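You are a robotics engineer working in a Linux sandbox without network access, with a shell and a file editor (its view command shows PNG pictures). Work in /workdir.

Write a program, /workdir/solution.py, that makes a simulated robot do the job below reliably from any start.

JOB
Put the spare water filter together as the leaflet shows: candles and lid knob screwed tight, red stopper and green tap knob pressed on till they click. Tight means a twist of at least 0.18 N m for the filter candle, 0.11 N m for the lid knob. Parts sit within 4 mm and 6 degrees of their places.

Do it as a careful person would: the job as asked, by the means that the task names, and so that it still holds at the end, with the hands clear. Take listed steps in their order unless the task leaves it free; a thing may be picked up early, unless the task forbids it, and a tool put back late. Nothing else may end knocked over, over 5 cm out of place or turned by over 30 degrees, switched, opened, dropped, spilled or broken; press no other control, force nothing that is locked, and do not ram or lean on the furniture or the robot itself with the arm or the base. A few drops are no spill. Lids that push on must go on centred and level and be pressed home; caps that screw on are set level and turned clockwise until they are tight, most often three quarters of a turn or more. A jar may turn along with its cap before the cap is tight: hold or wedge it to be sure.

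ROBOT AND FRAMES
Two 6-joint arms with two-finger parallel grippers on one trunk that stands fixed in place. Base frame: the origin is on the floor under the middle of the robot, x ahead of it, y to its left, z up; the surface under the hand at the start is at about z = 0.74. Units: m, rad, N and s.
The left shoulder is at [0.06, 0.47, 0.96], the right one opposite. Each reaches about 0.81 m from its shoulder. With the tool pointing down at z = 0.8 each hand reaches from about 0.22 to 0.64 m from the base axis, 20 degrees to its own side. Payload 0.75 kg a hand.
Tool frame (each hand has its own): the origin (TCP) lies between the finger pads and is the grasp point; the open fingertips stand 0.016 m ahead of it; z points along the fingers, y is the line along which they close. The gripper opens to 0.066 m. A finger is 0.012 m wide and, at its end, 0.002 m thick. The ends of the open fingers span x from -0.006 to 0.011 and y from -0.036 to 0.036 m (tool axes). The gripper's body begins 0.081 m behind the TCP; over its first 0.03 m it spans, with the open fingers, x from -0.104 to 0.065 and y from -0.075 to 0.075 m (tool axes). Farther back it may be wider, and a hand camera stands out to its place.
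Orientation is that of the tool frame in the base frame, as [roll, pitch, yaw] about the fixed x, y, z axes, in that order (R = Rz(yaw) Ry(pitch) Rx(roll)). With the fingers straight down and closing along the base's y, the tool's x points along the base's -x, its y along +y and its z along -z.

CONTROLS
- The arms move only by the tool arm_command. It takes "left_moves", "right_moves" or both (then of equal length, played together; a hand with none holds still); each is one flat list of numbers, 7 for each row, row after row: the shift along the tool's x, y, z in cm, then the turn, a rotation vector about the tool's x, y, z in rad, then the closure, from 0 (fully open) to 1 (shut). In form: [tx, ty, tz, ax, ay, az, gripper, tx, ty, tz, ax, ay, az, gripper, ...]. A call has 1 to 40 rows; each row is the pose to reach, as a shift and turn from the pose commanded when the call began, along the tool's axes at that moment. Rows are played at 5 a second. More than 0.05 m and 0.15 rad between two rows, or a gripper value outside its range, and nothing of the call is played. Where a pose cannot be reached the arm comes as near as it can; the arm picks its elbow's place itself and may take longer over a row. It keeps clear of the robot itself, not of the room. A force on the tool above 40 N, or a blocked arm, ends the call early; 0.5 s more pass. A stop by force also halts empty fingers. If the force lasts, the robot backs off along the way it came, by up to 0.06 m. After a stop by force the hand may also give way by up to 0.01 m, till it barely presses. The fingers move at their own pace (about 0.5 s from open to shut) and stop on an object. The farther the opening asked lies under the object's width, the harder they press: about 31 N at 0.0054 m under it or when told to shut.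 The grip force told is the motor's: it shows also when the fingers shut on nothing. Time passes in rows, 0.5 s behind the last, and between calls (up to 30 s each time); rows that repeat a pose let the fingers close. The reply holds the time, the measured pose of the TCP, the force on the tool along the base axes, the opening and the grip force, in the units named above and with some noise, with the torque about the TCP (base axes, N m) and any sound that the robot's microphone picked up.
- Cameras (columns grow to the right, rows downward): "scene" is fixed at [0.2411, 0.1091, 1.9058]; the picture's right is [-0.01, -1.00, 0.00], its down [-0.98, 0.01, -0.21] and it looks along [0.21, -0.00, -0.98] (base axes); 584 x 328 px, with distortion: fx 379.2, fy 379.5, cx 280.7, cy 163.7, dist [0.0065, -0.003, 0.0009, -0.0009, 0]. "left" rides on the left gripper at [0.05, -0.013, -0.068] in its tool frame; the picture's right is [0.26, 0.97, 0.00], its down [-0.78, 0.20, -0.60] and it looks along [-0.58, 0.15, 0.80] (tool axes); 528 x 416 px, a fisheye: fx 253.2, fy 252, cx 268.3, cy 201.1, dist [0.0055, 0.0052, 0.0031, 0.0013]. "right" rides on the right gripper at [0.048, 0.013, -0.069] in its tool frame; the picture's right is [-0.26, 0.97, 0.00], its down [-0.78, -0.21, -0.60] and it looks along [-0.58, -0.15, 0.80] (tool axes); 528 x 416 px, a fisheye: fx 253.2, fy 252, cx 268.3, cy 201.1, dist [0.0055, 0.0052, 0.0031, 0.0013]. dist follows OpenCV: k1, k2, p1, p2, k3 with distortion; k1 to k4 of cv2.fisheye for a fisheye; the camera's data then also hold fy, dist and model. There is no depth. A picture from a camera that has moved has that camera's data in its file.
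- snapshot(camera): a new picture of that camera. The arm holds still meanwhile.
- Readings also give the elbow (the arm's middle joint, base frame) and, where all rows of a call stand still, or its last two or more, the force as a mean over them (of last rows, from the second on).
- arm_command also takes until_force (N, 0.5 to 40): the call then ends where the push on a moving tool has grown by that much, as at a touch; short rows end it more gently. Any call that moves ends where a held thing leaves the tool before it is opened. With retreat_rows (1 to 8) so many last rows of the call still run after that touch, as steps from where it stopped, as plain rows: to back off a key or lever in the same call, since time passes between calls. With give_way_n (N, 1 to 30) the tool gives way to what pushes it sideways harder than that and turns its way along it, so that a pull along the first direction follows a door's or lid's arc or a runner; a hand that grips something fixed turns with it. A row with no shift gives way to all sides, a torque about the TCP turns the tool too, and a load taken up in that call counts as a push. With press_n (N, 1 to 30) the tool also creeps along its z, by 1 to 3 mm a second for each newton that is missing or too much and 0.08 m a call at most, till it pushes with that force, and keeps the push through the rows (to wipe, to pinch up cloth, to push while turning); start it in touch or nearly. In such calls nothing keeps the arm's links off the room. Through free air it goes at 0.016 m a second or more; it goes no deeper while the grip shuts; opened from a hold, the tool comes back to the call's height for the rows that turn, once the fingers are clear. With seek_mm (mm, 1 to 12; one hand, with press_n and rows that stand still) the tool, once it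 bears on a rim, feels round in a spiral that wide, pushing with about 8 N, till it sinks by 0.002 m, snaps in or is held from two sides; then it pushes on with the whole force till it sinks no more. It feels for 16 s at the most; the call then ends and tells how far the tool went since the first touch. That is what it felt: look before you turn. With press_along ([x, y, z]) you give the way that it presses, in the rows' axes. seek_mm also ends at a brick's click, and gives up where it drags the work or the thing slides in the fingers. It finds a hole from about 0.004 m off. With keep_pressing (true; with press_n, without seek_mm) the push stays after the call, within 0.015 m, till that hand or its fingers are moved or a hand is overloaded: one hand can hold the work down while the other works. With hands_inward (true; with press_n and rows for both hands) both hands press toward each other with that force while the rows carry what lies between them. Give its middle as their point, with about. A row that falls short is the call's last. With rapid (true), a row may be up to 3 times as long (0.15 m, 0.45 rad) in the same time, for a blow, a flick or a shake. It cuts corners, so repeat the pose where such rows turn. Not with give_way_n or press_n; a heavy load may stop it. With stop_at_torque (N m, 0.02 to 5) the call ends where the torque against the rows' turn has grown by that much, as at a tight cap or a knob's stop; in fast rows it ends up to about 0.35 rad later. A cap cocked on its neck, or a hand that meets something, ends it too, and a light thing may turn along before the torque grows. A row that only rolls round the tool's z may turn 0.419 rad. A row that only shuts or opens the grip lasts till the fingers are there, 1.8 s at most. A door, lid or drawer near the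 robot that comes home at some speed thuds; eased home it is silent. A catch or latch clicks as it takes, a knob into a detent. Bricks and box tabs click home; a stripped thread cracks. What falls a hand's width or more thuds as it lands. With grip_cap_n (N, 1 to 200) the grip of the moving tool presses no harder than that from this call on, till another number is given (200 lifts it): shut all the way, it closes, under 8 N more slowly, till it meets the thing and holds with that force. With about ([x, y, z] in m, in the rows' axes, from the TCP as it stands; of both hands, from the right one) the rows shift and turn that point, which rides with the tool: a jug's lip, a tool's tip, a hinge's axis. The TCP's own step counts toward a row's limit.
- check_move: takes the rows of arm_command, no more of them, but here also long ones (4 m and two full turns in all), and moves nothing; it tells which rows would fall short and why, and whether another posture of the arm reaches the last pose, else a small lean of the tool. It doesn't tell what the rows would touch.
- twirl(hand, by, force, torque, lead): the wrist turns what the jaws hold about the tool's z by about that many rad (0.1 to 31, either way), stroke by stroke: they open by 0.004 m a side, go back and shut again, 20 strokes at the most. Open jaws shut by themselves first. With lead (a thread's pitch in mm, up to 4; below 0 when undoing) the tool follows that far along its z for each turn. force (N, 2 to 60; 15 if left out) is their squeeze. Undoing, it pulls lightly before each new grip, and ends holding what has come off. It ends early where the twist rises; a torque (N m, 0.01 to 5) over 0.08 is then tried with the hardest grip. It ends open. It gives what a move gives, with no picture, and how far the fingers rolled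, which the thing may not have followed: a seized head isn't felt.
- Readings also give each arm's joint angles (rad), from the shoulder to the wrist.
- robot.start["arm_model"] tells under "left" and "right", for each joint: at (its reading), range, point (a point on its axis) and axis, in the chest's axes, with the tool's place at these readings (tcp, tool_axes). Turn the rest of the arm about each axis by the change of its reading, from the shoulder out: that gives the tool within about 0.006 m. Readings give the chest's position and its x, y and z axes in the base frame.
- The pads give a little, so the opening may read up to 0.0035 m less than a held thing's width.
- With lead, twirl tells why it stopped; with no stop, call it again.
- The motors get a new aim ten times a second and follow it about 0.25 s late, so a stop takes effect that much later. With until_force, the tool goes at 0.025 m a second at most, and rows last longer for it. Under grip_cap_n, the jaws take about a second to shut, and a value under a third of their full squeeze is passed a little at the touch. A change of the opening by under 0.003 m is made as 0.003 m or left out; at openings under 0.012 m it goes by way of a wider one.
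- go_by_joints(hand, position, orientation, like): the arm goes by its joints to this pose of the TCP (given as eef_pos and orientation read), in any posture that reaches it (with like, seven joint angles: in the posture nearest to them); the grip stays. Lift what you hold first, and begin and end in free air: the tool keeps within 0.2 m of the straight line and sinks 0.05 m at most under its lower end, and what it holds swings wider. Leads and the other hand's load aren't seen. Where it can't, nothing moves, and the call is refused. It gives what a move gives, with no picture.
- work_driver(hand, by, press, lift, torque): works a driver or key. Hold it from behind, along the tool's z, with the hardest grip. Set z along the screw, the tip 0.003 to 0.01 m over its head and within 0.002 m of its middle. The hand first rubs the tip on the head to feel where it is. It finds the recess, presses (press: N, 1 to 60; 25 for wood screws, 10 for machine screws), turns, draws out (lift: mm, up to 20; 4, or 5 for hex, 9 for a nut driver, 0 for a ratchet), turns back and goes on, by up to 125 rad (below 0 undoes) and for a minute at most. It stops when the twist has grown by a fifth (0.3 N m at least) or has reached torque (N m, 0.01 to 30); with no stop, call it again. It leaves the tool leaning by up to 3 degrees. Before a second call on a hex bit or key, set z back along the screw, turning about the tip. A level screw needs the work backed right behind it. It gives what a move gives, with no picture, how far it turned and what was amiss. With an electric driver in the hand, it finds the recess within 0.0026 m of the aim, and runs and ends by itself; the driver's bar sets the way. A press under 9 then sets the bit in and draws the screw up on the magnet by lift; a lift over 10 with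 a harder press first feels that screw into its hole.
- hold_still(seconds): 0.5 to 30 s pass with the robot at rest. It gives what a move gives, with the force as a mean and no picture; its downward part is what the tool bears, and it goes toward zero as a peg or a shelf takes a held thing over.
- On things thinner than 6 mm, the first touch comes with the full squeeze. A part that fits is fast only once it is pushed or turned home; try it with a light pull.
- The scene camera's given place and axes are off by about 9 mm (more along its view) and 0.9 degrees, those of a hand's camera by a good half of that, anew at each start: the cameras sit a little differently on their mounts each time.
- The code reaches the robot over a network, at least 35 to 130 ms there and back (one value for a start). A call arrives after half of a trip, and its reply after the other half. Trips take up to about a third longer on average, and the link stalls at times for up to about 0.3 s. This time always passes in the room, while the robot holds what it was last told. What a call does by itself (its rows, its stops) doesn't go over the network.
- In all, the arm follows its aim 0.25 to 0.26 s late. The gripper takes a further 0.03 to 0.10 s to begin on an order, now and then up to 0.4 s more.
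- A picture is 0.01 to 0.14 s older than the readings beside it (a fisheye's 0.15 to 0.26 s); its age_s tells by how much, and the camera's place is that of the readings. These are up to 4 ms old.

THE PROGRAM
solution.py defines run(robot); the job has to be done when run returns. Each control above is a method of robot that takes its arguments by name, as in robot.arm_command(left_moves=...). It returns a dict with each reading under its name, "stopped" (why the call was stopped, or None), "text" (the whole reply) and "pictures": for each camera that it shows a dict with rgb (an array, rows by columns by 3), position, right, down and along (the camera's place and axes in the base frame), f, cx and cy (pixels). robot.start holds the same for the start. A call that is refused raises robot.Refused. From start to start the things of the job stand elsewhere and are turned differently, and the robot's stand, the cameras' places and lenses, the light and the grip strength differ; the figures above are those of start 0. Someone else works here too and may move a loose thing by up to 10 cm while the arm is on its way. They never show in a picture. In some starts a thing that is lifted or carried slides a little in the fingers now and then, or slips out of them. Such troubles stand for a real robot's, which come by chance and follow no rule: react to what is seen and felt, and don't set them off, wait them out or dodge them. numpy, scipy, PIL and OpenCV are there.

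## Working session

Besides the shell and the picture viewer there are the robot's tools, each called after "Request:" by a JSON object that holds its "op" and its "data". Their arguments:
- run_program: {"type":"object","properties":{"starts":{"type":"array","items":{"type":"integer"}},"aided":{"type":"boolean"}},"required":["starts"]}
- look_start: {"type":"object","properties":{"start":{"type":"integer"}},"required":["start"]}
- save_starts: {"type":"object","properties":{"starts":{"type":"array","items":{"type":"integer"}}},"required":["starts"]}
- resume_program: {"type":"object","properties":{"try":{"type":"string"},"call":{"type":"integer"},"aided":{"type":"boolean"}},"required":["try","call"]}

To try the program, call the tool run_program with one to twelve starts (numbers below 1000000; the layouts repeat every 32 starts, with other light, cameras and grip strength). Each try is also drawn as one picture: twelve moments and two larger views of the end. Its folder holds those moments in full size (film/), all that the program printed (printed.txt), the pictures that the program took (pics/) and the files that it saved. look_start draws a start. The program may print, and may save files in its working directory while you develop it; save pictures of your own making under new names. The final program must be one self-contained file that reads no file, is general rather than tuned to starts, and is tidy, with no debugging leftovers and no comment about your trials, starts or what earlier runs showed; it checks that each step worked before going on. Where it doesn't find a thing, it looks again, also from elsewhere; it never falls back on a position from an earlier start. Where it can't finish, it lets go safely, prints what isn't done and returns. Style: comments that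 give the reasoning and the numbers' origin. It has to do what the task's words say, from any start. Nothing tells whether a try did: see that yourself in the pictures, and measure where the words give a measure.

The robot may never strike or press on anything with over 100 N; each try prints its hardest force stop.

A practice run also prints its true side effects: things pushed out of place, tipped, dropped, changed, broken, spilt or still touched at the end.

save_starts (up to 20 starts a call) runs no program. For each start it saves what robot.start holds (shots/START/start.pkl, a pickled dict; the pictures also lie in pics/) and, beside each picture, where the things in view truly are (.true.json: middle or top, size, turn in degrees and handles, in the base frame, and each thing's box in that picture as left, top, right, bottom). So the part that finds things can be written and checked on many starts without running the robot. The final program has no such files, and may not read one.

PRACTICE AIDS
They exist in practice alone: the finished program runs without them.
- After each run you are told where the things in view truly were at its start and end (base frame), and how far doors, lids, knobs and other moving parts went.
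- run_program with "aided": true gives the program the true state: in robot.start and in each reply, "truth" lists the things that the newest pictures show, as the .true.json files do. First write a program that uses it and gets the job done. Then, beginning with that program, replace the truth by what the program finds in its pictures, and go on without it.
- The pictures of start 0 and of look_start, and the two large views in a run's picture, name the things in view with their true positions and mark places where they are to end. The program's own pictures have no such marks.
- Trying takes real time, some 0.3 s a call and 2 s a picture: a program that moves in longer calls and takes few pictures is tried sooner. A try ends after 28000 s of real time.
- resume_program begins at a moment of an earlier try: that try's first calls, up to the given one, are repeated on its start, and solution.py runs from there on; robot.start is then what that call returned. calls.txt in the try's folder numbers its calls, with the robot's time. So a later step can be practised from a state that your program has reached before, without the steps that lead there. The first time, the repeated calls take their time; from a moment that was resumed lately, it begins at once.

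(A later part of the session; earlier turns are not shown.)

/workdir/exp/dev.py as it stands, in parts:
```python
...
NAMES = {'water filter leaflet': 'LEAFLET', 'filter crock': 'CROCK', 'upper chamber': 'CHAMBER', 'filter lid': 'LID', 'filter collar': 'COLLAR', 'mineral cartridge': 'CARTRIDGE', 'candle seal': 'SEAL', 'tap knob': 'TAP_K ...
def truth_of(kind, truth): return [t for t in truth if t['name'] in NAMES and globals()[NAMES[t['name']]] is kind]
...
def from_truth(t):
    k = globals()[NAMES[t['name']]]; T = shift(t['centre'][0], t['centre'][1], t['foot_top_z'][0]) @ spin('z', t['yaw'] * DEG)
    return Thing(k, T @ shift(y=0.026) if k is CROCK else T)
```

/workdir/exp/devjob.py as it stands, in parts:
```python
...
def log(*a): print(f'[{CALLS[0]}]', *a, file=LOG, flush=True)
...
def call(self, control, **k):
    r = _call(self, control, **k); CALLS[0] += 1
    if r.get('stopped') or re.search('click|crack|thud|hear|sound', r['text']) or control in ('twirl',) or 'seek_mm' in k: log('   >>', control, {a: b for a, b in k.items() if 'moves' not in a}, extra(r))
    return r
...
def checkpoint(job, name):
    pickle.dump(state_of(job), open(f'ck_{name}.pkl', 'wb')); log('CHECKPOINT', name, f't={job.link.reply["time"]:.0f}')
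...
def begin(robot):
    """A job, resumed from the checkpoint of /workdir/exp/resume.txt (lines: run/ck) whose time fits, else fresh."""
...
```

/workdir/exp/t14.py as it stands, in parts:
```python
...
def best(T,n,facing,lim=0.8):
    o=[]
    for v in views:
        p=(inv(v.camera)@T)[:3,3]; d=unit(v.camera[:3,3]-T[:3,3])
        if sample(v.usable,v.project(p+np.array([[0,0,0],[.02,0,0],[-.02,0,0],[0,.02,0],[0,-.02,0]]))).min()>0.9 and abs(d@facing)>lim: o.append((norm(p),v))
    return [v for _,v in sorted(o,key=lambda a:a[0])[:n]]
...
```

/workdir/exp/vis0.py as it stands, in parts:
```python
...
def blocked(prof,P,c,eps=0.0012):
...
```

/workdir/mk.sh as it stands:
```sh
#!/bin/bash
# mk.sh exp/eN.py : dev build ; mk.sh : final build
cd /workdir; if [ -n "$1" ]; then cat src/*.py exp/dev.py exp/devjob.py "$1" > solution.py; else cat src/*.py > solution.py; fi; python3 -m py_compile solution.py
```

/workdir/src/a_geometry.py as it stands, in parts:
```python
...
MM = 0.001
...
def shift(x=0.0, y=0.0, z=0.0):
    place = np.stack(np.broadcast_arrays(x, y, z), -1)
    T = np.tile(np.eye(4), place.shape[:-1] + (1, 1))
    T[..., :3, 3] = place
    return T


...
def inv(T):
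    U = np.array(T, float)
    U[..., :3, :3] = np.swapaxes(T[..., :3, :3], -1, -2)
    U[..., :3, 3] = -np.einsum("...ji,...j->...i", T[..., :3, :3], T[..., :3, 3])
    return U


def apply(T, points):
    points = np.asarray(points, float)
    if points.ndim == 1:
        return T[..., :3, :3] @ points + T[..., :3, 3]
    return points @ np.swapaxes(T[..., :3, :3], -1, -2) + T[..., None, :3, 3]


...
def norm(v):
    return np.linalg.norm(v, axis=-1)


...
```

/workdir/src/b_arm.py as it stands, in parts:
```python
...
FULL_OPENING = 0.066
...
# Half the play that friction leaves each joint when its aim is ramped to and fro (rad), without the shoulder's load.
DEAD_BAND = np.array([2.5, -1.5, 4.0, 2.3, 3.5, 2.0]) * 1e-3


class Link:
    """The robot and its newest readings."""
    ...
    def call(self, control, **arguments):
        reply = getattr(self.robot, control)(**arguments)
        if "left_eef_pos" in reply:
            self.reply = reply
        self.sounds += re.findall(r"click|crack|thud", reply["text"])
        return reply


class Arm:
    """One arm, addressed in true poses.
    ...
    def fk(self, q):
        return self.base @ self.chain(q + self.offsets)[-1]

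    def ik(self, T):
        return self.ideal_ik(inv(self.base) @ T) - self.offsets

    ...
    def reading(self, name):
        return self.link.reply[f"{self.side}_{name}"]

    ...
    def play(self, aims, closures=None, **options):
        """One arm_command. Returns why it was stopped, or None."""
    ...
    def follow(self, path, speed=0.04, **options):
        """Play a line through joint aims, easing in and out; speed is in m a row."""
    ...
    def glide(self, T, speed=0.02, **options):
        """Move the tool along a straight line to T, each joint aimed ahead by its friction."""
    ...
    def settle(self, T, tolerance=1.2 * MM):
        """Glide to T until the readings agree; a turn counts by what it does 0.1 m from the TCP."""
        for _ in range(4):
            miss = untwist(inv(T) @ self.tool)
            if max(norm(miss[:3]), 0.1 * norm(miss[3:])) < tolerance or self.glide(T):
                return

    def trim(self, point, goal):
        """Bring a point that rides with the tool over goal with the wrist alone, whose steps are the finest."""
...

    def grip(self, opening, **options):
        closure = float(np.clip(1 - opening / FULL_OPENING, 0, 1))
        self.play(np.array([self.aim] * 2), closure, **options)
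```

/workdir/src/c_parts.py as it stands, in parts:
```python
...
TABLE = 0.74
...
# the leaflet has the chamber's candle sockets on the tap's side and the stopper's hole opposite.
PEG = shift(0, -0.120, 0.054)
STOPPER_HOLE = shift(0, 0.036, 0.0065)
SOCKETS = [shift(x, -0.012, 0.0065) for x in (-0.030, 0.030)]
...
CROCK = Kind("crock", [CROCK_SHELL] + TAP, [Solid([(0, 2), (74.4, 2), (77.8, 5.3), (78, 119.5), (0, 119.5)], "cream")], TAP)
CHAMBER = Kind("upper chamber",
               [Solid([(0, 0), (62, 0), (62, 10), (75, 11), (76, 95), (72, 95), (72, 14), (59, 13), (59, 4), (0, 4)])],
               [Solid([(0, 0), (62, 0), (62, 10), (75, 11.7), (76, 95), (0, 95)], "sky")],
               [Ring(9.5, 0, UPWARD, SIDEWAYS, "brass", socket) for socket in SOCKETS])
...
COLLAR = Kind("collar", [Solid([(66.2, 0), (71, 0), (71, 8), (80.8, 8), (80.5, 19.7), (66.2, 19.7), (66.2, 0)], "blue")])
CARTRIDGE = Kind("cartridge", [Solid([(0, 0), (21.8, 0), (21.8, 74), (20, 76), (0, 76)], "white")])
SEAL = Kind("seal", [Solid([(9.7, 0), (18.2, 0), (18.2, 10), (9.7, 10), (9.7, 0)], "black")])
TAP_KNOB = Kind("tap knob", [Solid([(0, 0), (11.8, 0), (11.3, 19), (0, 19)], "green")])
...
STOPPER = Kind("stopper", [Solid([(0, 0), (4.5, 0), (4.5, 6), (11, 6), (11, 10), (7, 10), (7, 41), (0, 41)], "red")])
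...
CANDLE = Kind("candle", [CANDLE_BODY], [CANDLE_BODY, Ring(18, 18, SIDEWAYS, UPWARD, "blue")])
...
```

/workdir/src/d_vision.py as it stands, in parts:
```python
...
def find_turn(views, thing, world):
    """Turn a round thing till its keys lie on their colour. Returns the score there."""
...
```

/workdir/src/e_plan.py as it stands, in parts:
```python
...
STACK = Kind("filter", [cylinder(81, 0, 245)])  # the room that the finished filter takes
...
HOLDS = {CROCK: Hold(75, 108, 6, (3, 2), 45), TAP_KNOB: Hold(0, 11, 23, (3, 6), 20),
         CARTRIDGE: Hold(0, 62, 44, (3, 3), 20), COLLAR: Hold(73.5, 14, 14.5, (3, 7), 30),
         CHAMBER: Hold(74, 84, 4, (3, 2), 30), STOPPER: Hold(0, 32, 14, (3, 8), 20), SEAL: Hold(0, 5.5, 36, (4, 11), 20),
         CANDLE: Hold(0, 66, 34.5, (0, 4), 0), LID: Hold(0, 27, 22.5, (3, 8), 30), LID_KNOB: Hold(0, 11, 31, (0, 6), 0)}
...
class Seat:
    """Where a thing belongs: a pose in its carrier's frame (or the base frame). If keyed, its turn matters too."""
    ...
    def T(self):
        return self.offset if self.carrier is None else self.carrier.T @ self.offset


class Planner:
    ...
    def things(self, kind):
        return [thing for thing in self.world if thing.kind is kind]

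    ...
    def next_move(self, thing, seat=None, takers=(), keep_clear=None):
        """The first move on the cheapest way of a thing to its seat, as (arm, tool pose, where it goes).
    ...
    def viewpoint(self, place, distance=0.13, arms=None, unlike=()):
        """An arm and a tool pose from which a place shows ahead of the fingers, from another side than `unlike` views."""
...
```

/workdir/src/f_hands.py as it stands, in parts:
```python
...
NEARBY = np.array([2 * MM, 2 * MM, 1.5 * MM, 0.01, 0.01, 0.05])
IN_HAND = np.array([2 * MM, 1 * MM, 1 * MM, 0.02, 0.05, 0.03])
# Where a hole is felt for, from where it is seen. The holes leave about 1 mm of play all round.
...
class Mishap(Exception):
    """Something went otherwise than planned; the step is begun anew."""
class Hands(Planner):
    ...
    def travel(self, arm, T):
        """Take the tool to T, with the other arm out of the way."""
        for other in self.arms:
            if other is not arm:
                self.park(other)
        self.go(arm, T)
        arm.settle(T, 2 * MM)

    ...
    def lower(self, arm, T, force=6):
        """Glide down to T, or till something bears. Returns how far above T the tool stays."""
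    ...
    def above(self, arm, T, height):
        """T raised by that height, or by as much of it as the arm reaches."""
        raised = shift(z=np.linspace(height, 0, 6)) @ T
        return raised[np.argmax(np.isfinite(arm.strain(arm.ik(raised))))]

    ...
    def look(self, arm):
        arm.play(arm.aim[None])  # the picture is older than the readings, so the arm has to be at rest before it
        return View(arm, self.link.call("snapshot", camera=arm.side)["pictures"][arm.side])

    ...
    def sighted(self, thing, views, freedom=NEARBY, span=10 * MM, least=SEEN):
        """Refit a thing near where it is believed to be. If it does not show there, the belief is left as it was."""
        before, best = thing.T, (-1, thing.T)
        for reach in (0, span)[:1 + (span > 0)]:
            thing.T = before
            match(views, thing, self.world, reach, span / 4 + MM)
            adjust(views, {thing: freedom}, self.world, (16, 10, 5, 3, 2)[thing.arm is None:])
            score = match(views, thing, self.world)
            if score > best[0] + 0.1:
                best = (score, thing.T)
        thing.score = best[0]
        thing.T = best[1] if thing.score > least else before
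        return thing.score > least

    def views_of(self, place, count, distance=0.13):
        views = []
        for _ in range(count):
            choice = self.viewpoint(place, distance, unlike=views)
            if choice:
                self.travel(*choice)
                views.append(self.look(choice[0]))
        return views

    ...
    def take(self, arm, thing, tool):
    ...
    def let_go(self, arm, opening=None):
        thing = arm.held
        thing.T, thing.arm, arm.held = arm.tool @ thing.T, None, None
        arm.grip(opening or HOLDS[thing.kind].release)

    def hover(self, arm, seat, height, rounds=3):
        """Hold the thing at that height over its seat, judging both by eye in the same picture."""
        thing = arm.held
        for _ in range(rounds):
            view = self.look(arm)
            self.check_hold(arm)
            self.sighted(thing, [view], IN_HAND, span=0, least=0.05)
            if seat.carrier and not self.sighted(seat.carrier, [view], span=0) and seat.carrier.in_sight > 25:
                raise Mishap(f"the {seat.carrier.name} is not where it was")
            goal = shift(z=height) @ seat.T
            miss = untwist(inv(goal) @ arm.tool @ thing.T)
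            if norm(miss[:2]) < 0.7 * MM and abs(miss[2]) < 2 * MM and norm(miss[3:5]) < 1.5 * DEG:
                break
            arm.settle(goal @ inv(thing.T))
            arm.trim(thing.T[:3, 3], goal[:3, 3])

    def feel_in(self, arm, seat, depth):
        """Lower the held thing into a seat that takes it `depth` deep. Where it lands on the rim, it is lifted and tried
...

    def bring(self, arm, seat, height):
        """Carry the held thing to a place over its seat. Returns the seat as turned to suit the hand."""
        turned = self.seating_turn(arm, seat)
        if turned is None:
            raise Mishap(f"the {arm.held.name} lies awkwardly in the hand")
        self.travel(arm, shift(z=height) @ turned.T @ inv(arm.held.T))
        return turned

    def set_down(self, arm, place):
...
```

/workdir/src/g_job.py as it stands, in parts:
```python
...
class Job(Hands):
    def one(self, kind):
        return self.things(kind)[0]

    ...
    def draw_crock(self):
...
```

View /workdir/v/a.png

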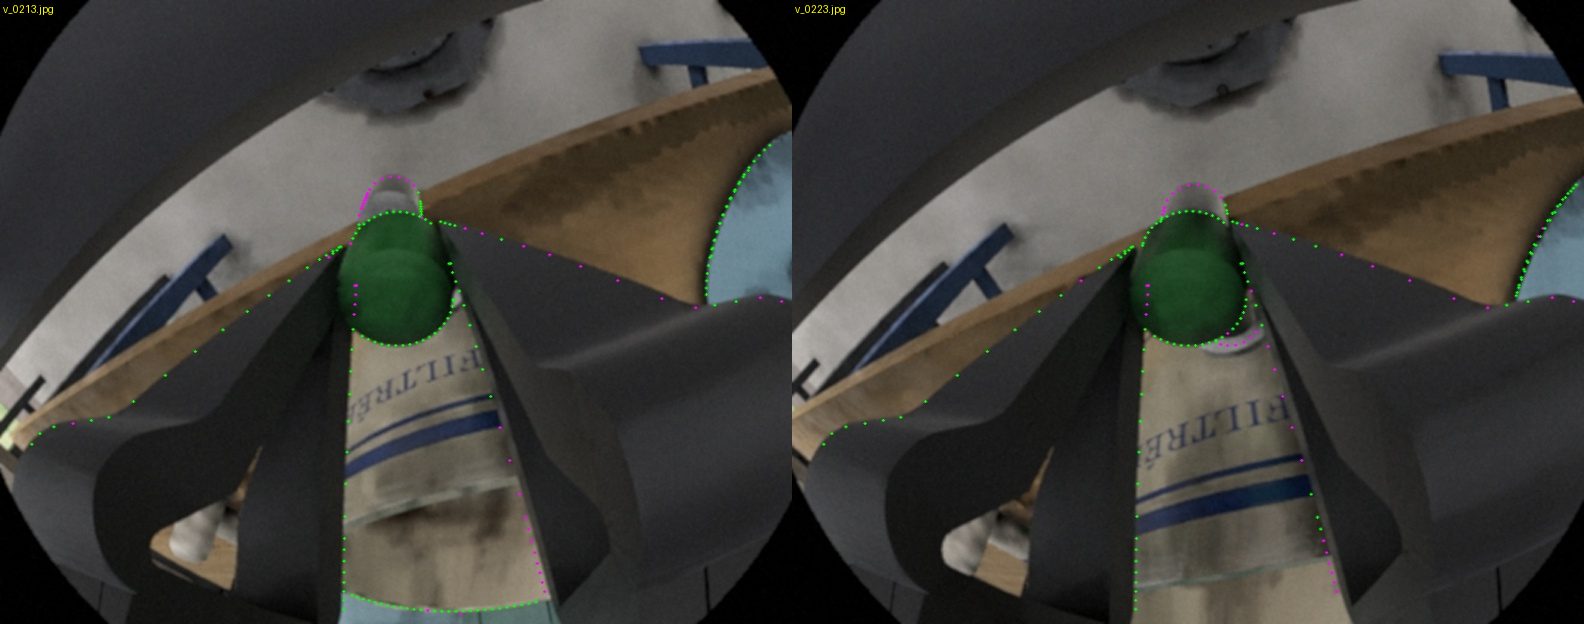

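```bash
cd /workdir && python3 - <<'E'
import cv2,numpy as np
ims=[]
for f,(x,y) in (('068',(230,305)),('066',(250,345)),('078',(255,350))):
    im=cv2.imread(f'runs/005_start8/pics/{f}_right.png')[::-1,::-1]
    c=im[max(0,min(y-70,276)):,x-90:x+90][:140]
    ims.append(cv2.resize((255*np.clip(c/110.,0,1)**0.6).astype(np.uint8),None,fx=3,fy=3,interpolation=cv2.INTER_CUBIC))
cv2.imwrite('v/a.png',np.hstack(ims))
E
```

```text
(no output)
```

View /workdir/v/a.png

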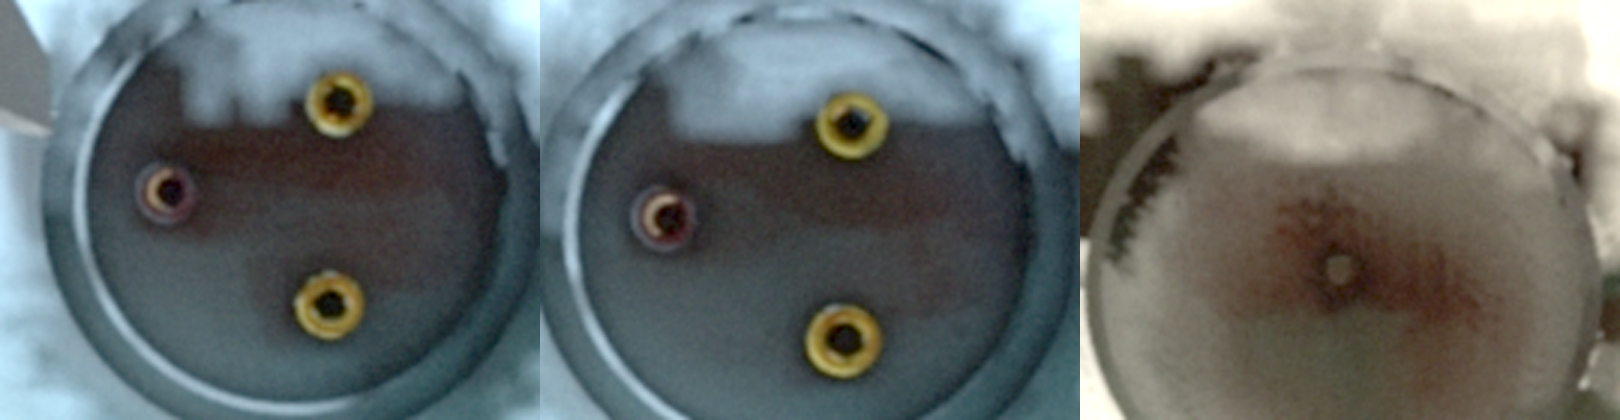

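```bash
cd /workdir && python3 - <<'E'
import re
p='src/b_arm.py'; s=open(p).read()
s=s.replace('''DEAD_BAND = np.array([2.5, -1.5, 4.0, 2.3, 3.5, 2.0]) * 1e-3
''','''DEAD_BAND = np.array([2.5, -1.5, 4.0, 2.3, 3.5, 2.0]) * 1e-3
# The joints' springs (N m a rad), from the force readings as single aims are moved with the hand blocked.
STIFFNESS = np.array([70, 300, 230, 25, 72, 7])
''')
s=s.replace('''self.sounds += re.findall(r"click|crack|thud", reply["text"])''','''self.sounds += re.findall(r"heard: (.*)", reply["text"])''')
s=s.replace('''    def grip(self, opening, **options):''','''    def spring(self, force):
        """How far the aims must lie beyond the joints for the tool to press straight down with that force."""
        q = self.q
        rise = (self.fk(q + 1e-4 * np.eye(6))[:, 2, 3] - self.fk(q)[2, 3]) / 1e-4
        return -force * rise / STIFFNESS

    def grip(self, opening, **options):''')
open(p,'w').write(s)
p='src/c_parts.py'; s=open(p).read()
s=s.replace("PEG = shift(0, -0.120, 0.054)","PEG = shift(0, -0.1205, 0.054)")
open(p,'w').write(s)

p='src/f_hands.py'; s=open(p).read()
s=s.replace('''    def views_of(self, place, count, distance=0.13):
        views = []
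        for _ in range(count):
            choice = self.viewpoint(place, distance, unlike=views)''','''    def views_of(self, place, count, distance=0.13, arms=None):
        views = []
        for _ in range(count):
            choice = self.viewpoint(place, distance, arms, views)''')
s=s.replace('''                self.travel(*choice)
                views.append''','''                self.travel(*choice)
                choice[0].grip(FULL_OPENING)
                views.append''')
s=s.replace('''        arm.grip(opening or HOLDS[thing.kind].release)
''','''        arm.grip(opening or HOLDS[thing.kind].release)
''')
s=s.replace('''            if seat.carrier and not self.sighted(seat.carrier, [view], span=0) and seat.carrier.in_sight > 25:
                raise Mishap(f"the {seat.carrier.name} is not where it was")
''','''            if seat.carrier:
                self.sighted(seat.carrier, [view], JUST_SEEN if seat.carrier.fitted else NEARBY, span=0)
''')
s=s.replace('''IN_HAND = np''','''JUST_SEEN = np.array([0.7 * MM, 0.7 * MM, 0.7 * MM, 0.003, 0.003, 0.003])
IN_HAND = np''')
s=s.replace('''        thing.T = best[1] if thing.score > least else before
        return''','''        thing.T = best[1] if thing.score > least else before
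        if thing.fitted:
            self.move_along(thing, before)
        return''')
s=s.replace('''    def views_of(''','''    def move_along(self, thing, before):
        """What is fitted together moves as one."""
        for other in self.world:
            if other.fitted and other is not thing:
                other.T = thing.T @ inv(before) @ other.T

    def views_of(''')
s=s.replace('''    def bring(self''','''    def press(self, arm, most):
        """Press the held thing straight down, a little harder each time, till it snaps in. Returns whether it did."""
        start, aim, heard = arm.tool, arm.aim - arm.q, len(self.link.sounds)
        for force in np.arange(2, 2 * most, 2):
            sunk = start[2, 3] - arm.tool[2, 3]
            arm.play(np.array([arm.ik(shift(z=-sunk) @ start) + aim + arm.spring(force)] * 3))
            if len(self.link.sounds) > heard or arm.reading("wrist_force")[2] > most:
                break
        return "snap" in self.link.sounds[heard:]

    def bring(self''')
open(p,'w').write(s)
E
cat > exp/e11.py <<'E'
def stack_log(job):
    tt = job.link.reply['truth']; c = truth_of(CROCK, tt)
    if not c: return log('   no crock in truth')
    C = from_truth(c[0]).T; C[2, 3] = TABLE
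    log('   STACK crock', C[:3, 3], c[0]['yaw'], c[0]['tilt'], *[f"| {t['name']} {(apply(inv(C), t['centre']) / MM).round(1)} yaw {t['yaw']} tilt {t['tilt']}" for t in tt if t['name'] in NAMES and t is not c[0] and norm((t['centre'] - C[:3, 3])[:2]) < 0.125 and t['centre'][2] > 0.775])
_spring = Arm.spring
def spring(self, f):
    log('     spring', f, self.tool[:3, 3] * 1000, self.reading('wrist_force'), self.reading('torque'), f'w {self.width * 1000:.1f}'); return _spring(self, f)
Arm.spring = spring
def fetch(job, thing, seat, height=0.03):
    while True:
        arm, tool, target = job.next_move(thing, seat)
        if target is seat:
            views = job.views_of(apply(seat.T, [0, 0, 0.01]), 2, 0.13, [arm]); job.sighted(seat.carrier, views); stack_log(job)
            job.take(arm, thing, tool); return arm, job.bring(arm, seat, height)
        job.take(arm, thing, tool); job.set_down(arm, target)
def leave(job, arm, seat):
    thing = arm.held; log('   height', (arm.tool @ thing.T)[2, 3] - seat.T[2, 3]); stack_log(job)
    arm.follow([arm.q + arm.sag], 0.01); job.let_go(arm); thing.T = seat.T; thing.fitted = True
    arm.glide(job.above(arm, arm.tool, 0.03)); job.look(arm); stack_log(job)
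def s_drawn(job): job.draw_crock(); job.one(CROCK).fitted = True
def s_tap(job):
    knob = job.one(TAP_KNOB); arm, seat = fetch(job, knob, Seat(job.one(CROCK), PEG @ shift(z=0.002)))
    job.hover(arm, seat, 0.014); job.feel_in(arm, seat, 0.008); log('snap', job.press(arm, 20)); leave(job, arm, seat)
def plain(job, kind, seat, depth):
    t = [t for t in job.things(kind) if not t.fitted][0]; arm, seat = fetch(job, t, seat, depth + 0.025)
    job.hover(arm, seat, depth + 0.008); stack_log(job); arm.settle(shift(z=depth + 0.003) @ seat.T @ inv(t.T)); arm.trim(t.T[:3, 3], seat.T[:3, 3])
    job.lower(arm, shift(z=-0.006) @ seat.T @ inv(t.T)); return arm, seat
def s_cartridge(job): leave(job, *plain(job, CARTRIDGE, Seat(job.one(CROCK), shift(z=0.007)), 0.02))
def s_collar(job):
    leave(job, *plain(job, COLLAR, Seat(job.one(CROCK), shift(z=0.112)), 0.008)); job.one(COLLAR).T = job.one(CROCK).T @ shift(z=0.112)
def s_chamber(job):
    ch = job.one(CHAMBER); views = job.views_of(apply(ch.T, [0, 0, 0.01]), 2, 0.2); job.sighted(ch, views); log('turn', find_turn(views, ch, job.world)); job.sighted(ch, views)
    leave(job, *plain(job, CHAMBER, Seat(job.one(COLLAR), shift(z=0.0097), True), 0.01))
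def s_stopper(job):
    arm, seat = plain(job, STOPPER, Seat(job.one(CHAMBER), STOPPER_HOLE @ shift(z=-0.006)), 0.008); log('snap', job.press(arm, 28)); leave(job, arm, seat)
def s_seal(job, k): leave(job, *plain(job, SEAL, Seat(job.one(CHAMBER), SOCKETS[k] @ shift(z=-0.0025)), 0.008))
def s_candle_set(job, k):
    arm, seat = plain(job, CANDLE, Seat(job.one(CHAMBER), SOCKETS[k] @ shift(z=-0.001)), 0.012); job.seat = seat; stack_log(job)
STEPS = [('survey', Job.survey), ('cleared', Job.clear_the_way), ('drawn', s_drawn), ('tap', s_tap), ('cartridge', s_cartridge), ('collar', s_collar), ('chamber', s_chamber), ('stopper', s_stopper),
         ('seal0', lambda j: s_seal(j, 0)), ('seal1', lambda j: s_seal(j, 1)), ('candleset', lambda j: s_candle_set(j, 0))]
def run(robot):
    job = begin(robot); names = [n for n, _ in STEPS]
    try:
        for name, step in STEPS[names.index(job.stage) + 1 if job.stage else 0:]:
            step(job); checkpoint(job, name)
    except Exception: log(traceback.format_exc())
E
sed -i "s/re.search('click|crack|thud|hear|sound', r\['text'\])/'heard' in r['text']/; s/, extra(r))$/, re.sub('; the commanded pose.*|the force on the tool changed by as much as was asked', '', extra(r)))/" exp/devjob.py
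./mk.sh exp/e11.py; echo "013_start3/ck_cleared.pkl 013_start13/ck_cleared.pkl" > exp/resume.txt
```

```text
(no output)
```

Request:
{"op": "run_program", "data": {"starts": [3,13,0,10], "aided": true}}

```text
start 3: the program ran to its end; ended at 842 s after 687 calls; force stops 0; side effects: none; picture: runs/017_start3/film.png
truly, at the start (base frame, m): filter crock middle [0.433, -0.043, 0.8], turned 86.0 degrees; mineral cartridge middle [0.353, 0.294, 0.778], turned 121.0 degrees; filter collar middle [0.498, 0.186, 0.75], turned -95.0 degrees; upper chamber middle [0.49, -0.25, 0.787], turned -90.0 degrees; filter lid middle [0.305, 0.137, 0.762], turned -92.0 degrees; candle seal middle [0.422, -0.502, 0.745], turned -89.0 degrees; candle seal middle [0.619, -0.276, 0.745], turned -97.0 degrees; tap knob middle [0.37, -0.178, 0.75], turned -56.0 degrees; blanking stopper middle [0.566, -0.343, 0.749], turned 1.0 degrees; lid knob middle [0.559, 0.394, 0.751], turned -118.0 degrees; filter candle middle [0.315, -0.209, 0.757], turned 11.0 degrees; filter candle middle [0.472, -0.397, 0.757], turned 135.0 degrees; candle holder middle [0.32, -0.385, 0.748], turned -90.0 degrees
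truly, at the end (base frame, m): filter crock middle [0.316, -0.057, 0.8], turned 87.0 degrees; mineral cartridge middle [0.29, -0.056, 0.8], turned 105.0 degrees; filter collar middle [0.289, -0.058, 0.862], turned 141.0 degrees; upper chamber middle [0.289, -0.059, 0.909], turned 97.0 degrees; filter lid middle [0.305, 0.137, 0.762], turned -92.0 degrees; candle seal middle [0.42, -0.502, 0.745], turned -93.0 degrees; candle seal middle [0.619, -0.276, 0.745], turned -97.0 degrees; tap knob middle [0.41, -0.062, 0.806], turned -4.0 degrees; blanking stopper middle [0.253, -0.063, 0.886], turned -22.0 degrees; lid knob middle [0.256, -0.26, 0.751], turned 63.0 degrees; filter candle middle [0.319, -0.321, 0.788], turned 135.0 degrees; filter candle middle [0.472, -0.397, 0.757], turned 135.0 degrees; candle holder middle [0.317, -0.384, 0.748], turned -92.0 degrees; lemon middle [0.74, -0.59, 0.768], turned -90.0 degrees; mug middle [0.77, -0.47, 0.787], turned 110.0 degrees

start 13: the program ran to its end; ended at 429 s after 329 calls; force stops 1, the hardest at 40 N; side effects: wf stones is still touched; picture: runs/017_start13/film.png
truly, at the start (base frame, m): filter crock middle [0.518, -0.043, 0.8], turned -96.0 degrees; mineral cartridge middle [0.471, 0.314, 0.778], turned -141.0 degrees; filter collar middle [0.544, 0.17, 0.75], turned 85.0 degrees; upper chamber middle [0.629, -0.271, 0.787], turned 6.0 degrees; filter lid middle [0.347, 0.154, 0.762], turned -88.0 degrees; candle seal middle [0.536, -0.402, 0.745], turned 77.0 degrees; candle seal middle [0.76, -0.344, 0.745], turned -103.0 degrees; tap knob middle [0.298, -0.533, 0.75], turned -171.0 degrees; blanking stopper middle [0.472, -0.304, 0.749], turned -146.0 degrees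; lid knob middle [0.542, 0.387, 0.751], turned -19.0 degrees; filter candle middle [0.437, -0.186, 0.757], turned 93.0 degrees; filter candle middle [0.452, -0.366, 0.757], turned 106.0 degrees; candle holder middle [0.37, -0.385, 0.748], turned -90.0 degrees
truly, at the end (base frame, m): filter crock middle [0.392, -0.072, 0.8], turned -92.0 degrees; mineral cartridge middle [0.354, -0.081, 0.898], turned -64.0 degrees; filter collar middle [0.544, 0.17, 0.75], turned 85.0 degrees; upper chamber middle [0.629, -0.271, 0.787], turned 6.0 degrees; filter lid middle [0.347, 0.154, 0.762], turned -88.0 degrees; candle seal middle [0.536, -0.402, 0.745], turned 77.0 degrees; candle seal middle [0.76, -0.344, 0.745], turned -103.0 degrees; tap knob middle [0.218, -0.072, 0.056], turned -166.0 degrees; blanking stopper middle [0.472, -0.304, 0.749], turned -146.0 degrees; lid knob middle [0.502, -0.215, 0.751], turned -16.0 degrees; filter candle middle [0.37, -0.322, 0.788], turned -74.0 degrees; filter candle middle [0.452, -0.366, 0.757], turned 106.0 degrees; candle holder middle [0.37, -0.385, 0.748], turned -90.0 degrees

start 0: the program ran to its end; ended at 140 s after 81 calls; force stops 0; side effects: none; picture: runs/017_start0/film.png
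truly, at the start (base frame, m): filter crock middle [0.597, 0.117, 0.8], turned -90.0 degrees; mineral cartridge middle [0.413, 0.462, 0.778], turned 112.0 degrees; filter collar middle [0.632, 0.316, 0.75], turned -88.0 degrees; upper chamber middle [0.69, -0.237, 0.787], turned -61.0 degrees; filter lid middle [0.421, 0.325, 0.762], turned -175.0 degrees; candle seal middle [0.508, -0.194, 0.745], turned 174.0 degrees; candle seal middle [0.376, 0.101, 0.745], turned 76.0 degrees; tap knob middle [0.345, -0.156, 0.75], turned 84.0 degrees; blanking stopper middle [0.491, -0.162, 0.749], turned 126.0 degrees; lid knob middle [0.629, 0.495, 0.751], turned -26.0 degrees; filter candle middle [0.424, -0.395, 0.757], turned -135.0 degrees; filter candle middle [0.391, -0.034, 0.757], turned 24.0 degrees; candle holder middle [0.42, -0.235, 0.748], turned -90.0 degrees
truly, at the end (base frame, m): filter crock middle [0.597, 0.117, 0.8], turned -90.0 degrees; mineral cartridge middle [0.413, 0.462, 0.778], turned 112.0 degrees; filter collar middle [0.632, 0.316, 0.75], turned -88.0 degrees; upper chamber middle [0.69, -0.237, 0.787], turned -61.0 degrees; filter lid middle [0.421, 0.325, 0.762], turned -175.0 degrees; candle seal middle [0.508, -0.194, 0.745], turned 174.0 degrees; candle seal middle [0.376, 0.101, 0.745], turned 76.0 degrees; tap knob middle [0.345, -0.156, 0.75], turned 84.0 degrees; blanking stopper middle [0.491, -0.162, 0.749], turned 126.0 degrees; lid knob middle [0.629, 0.495, 0.751], turned -26.0 degrees; filter candle middle [0.424, -0.395, 0.757], turned -135.0 degrees; filter candle middle [0.391, -0.034, 0.757], turned 24.0 degrees; candle holder middle [0.42, -0.235, 0.748], turned -90.0 degrees

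start 10: the program ran to its end; ended at 221 s after 144 calls; force stops 1, the hardest at 40 N; side effects: none; picture: runs/017_start10/film.png
truly, at the start (base frame, m): filter crock middle [0.475, -0.046, 0.8], turned 83.0 degrees; mineral cartridge middle [0.306, 0.323, 0.778], turned -94.0 degrees; filter collar middle [0.578, 0.162, 0.75], turned -77.0 degrees; upper chamber middle [0.703, -0.259, 0.787], turned 8.0 degrees; filter lid middle [0.351, 0.18, 0.762], turned -99.0 degrees; candle seal middle [0.492, -0.212, 0.745], turned 67.0 degrees; candle seal middle [0.685, -0.449, 0.745], turned 30.0 degrees; tap knob middle [0.452, -0.439, 0.75], turned 138.0 degrees; blanking stopper middle [0.313, -0.371, 0.749], turned -173.0 degrees; lid knob middle [0.426, 0.383, 0.751], turned 176.0 degrees; filter candle middle [0.542, -0.316, 0.757], turned -127.0 degrees; filter candle middle [0.45, -0.258, 0.757], turned -156.0 degrees; candle holder middle [0.343, -0.408, 0.748], turned -116.0 degrees
truly, at the end (base frame, m): filter crock middle [0.35, -0.081, 0.8], turned 80.0 degrees; mineral cartridge middle [0.306, 0.323, 0.778], turned -94.0 degrees; filter collar middle [0.578, 0.162, 0.75], turned -77.0 degrees; upper chamber middle [0.703, -0.259, 0.787], turned 8.0 degrees; filter lid middle [0.351, 0.18, 0.762], turned -99.0 degrees; candle seal middle [0.492, -0.212, 0.745], turned 67.0 degrees; candle seal middle [0.685, -0.449, 0.745], turned 30.0 degrees; tap knob middle [0.456, -0.446, 0.75], turned 132.0 degrees; blanking stopper middle [0.313, -0.371, 0.749], turned -173.0 degrees; lid knob middle [0.305, 0.056, 0.751], turned -179.0 degrees; filter candle middle [0.542, -0.316, 0.757], turned -127.0 degrees; filter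 candle middle [0.45, -0.258, 0.757], turned -156.0 degrees; candle holder middle [0.343, -0.408, 0.748], turned -116.0 degrees; lemon middle [0.79, -0.59, 0.768], turned -90.0 degrees; mug middle [0.82, -0.47, 0.787], turned 110.0 degrees
```

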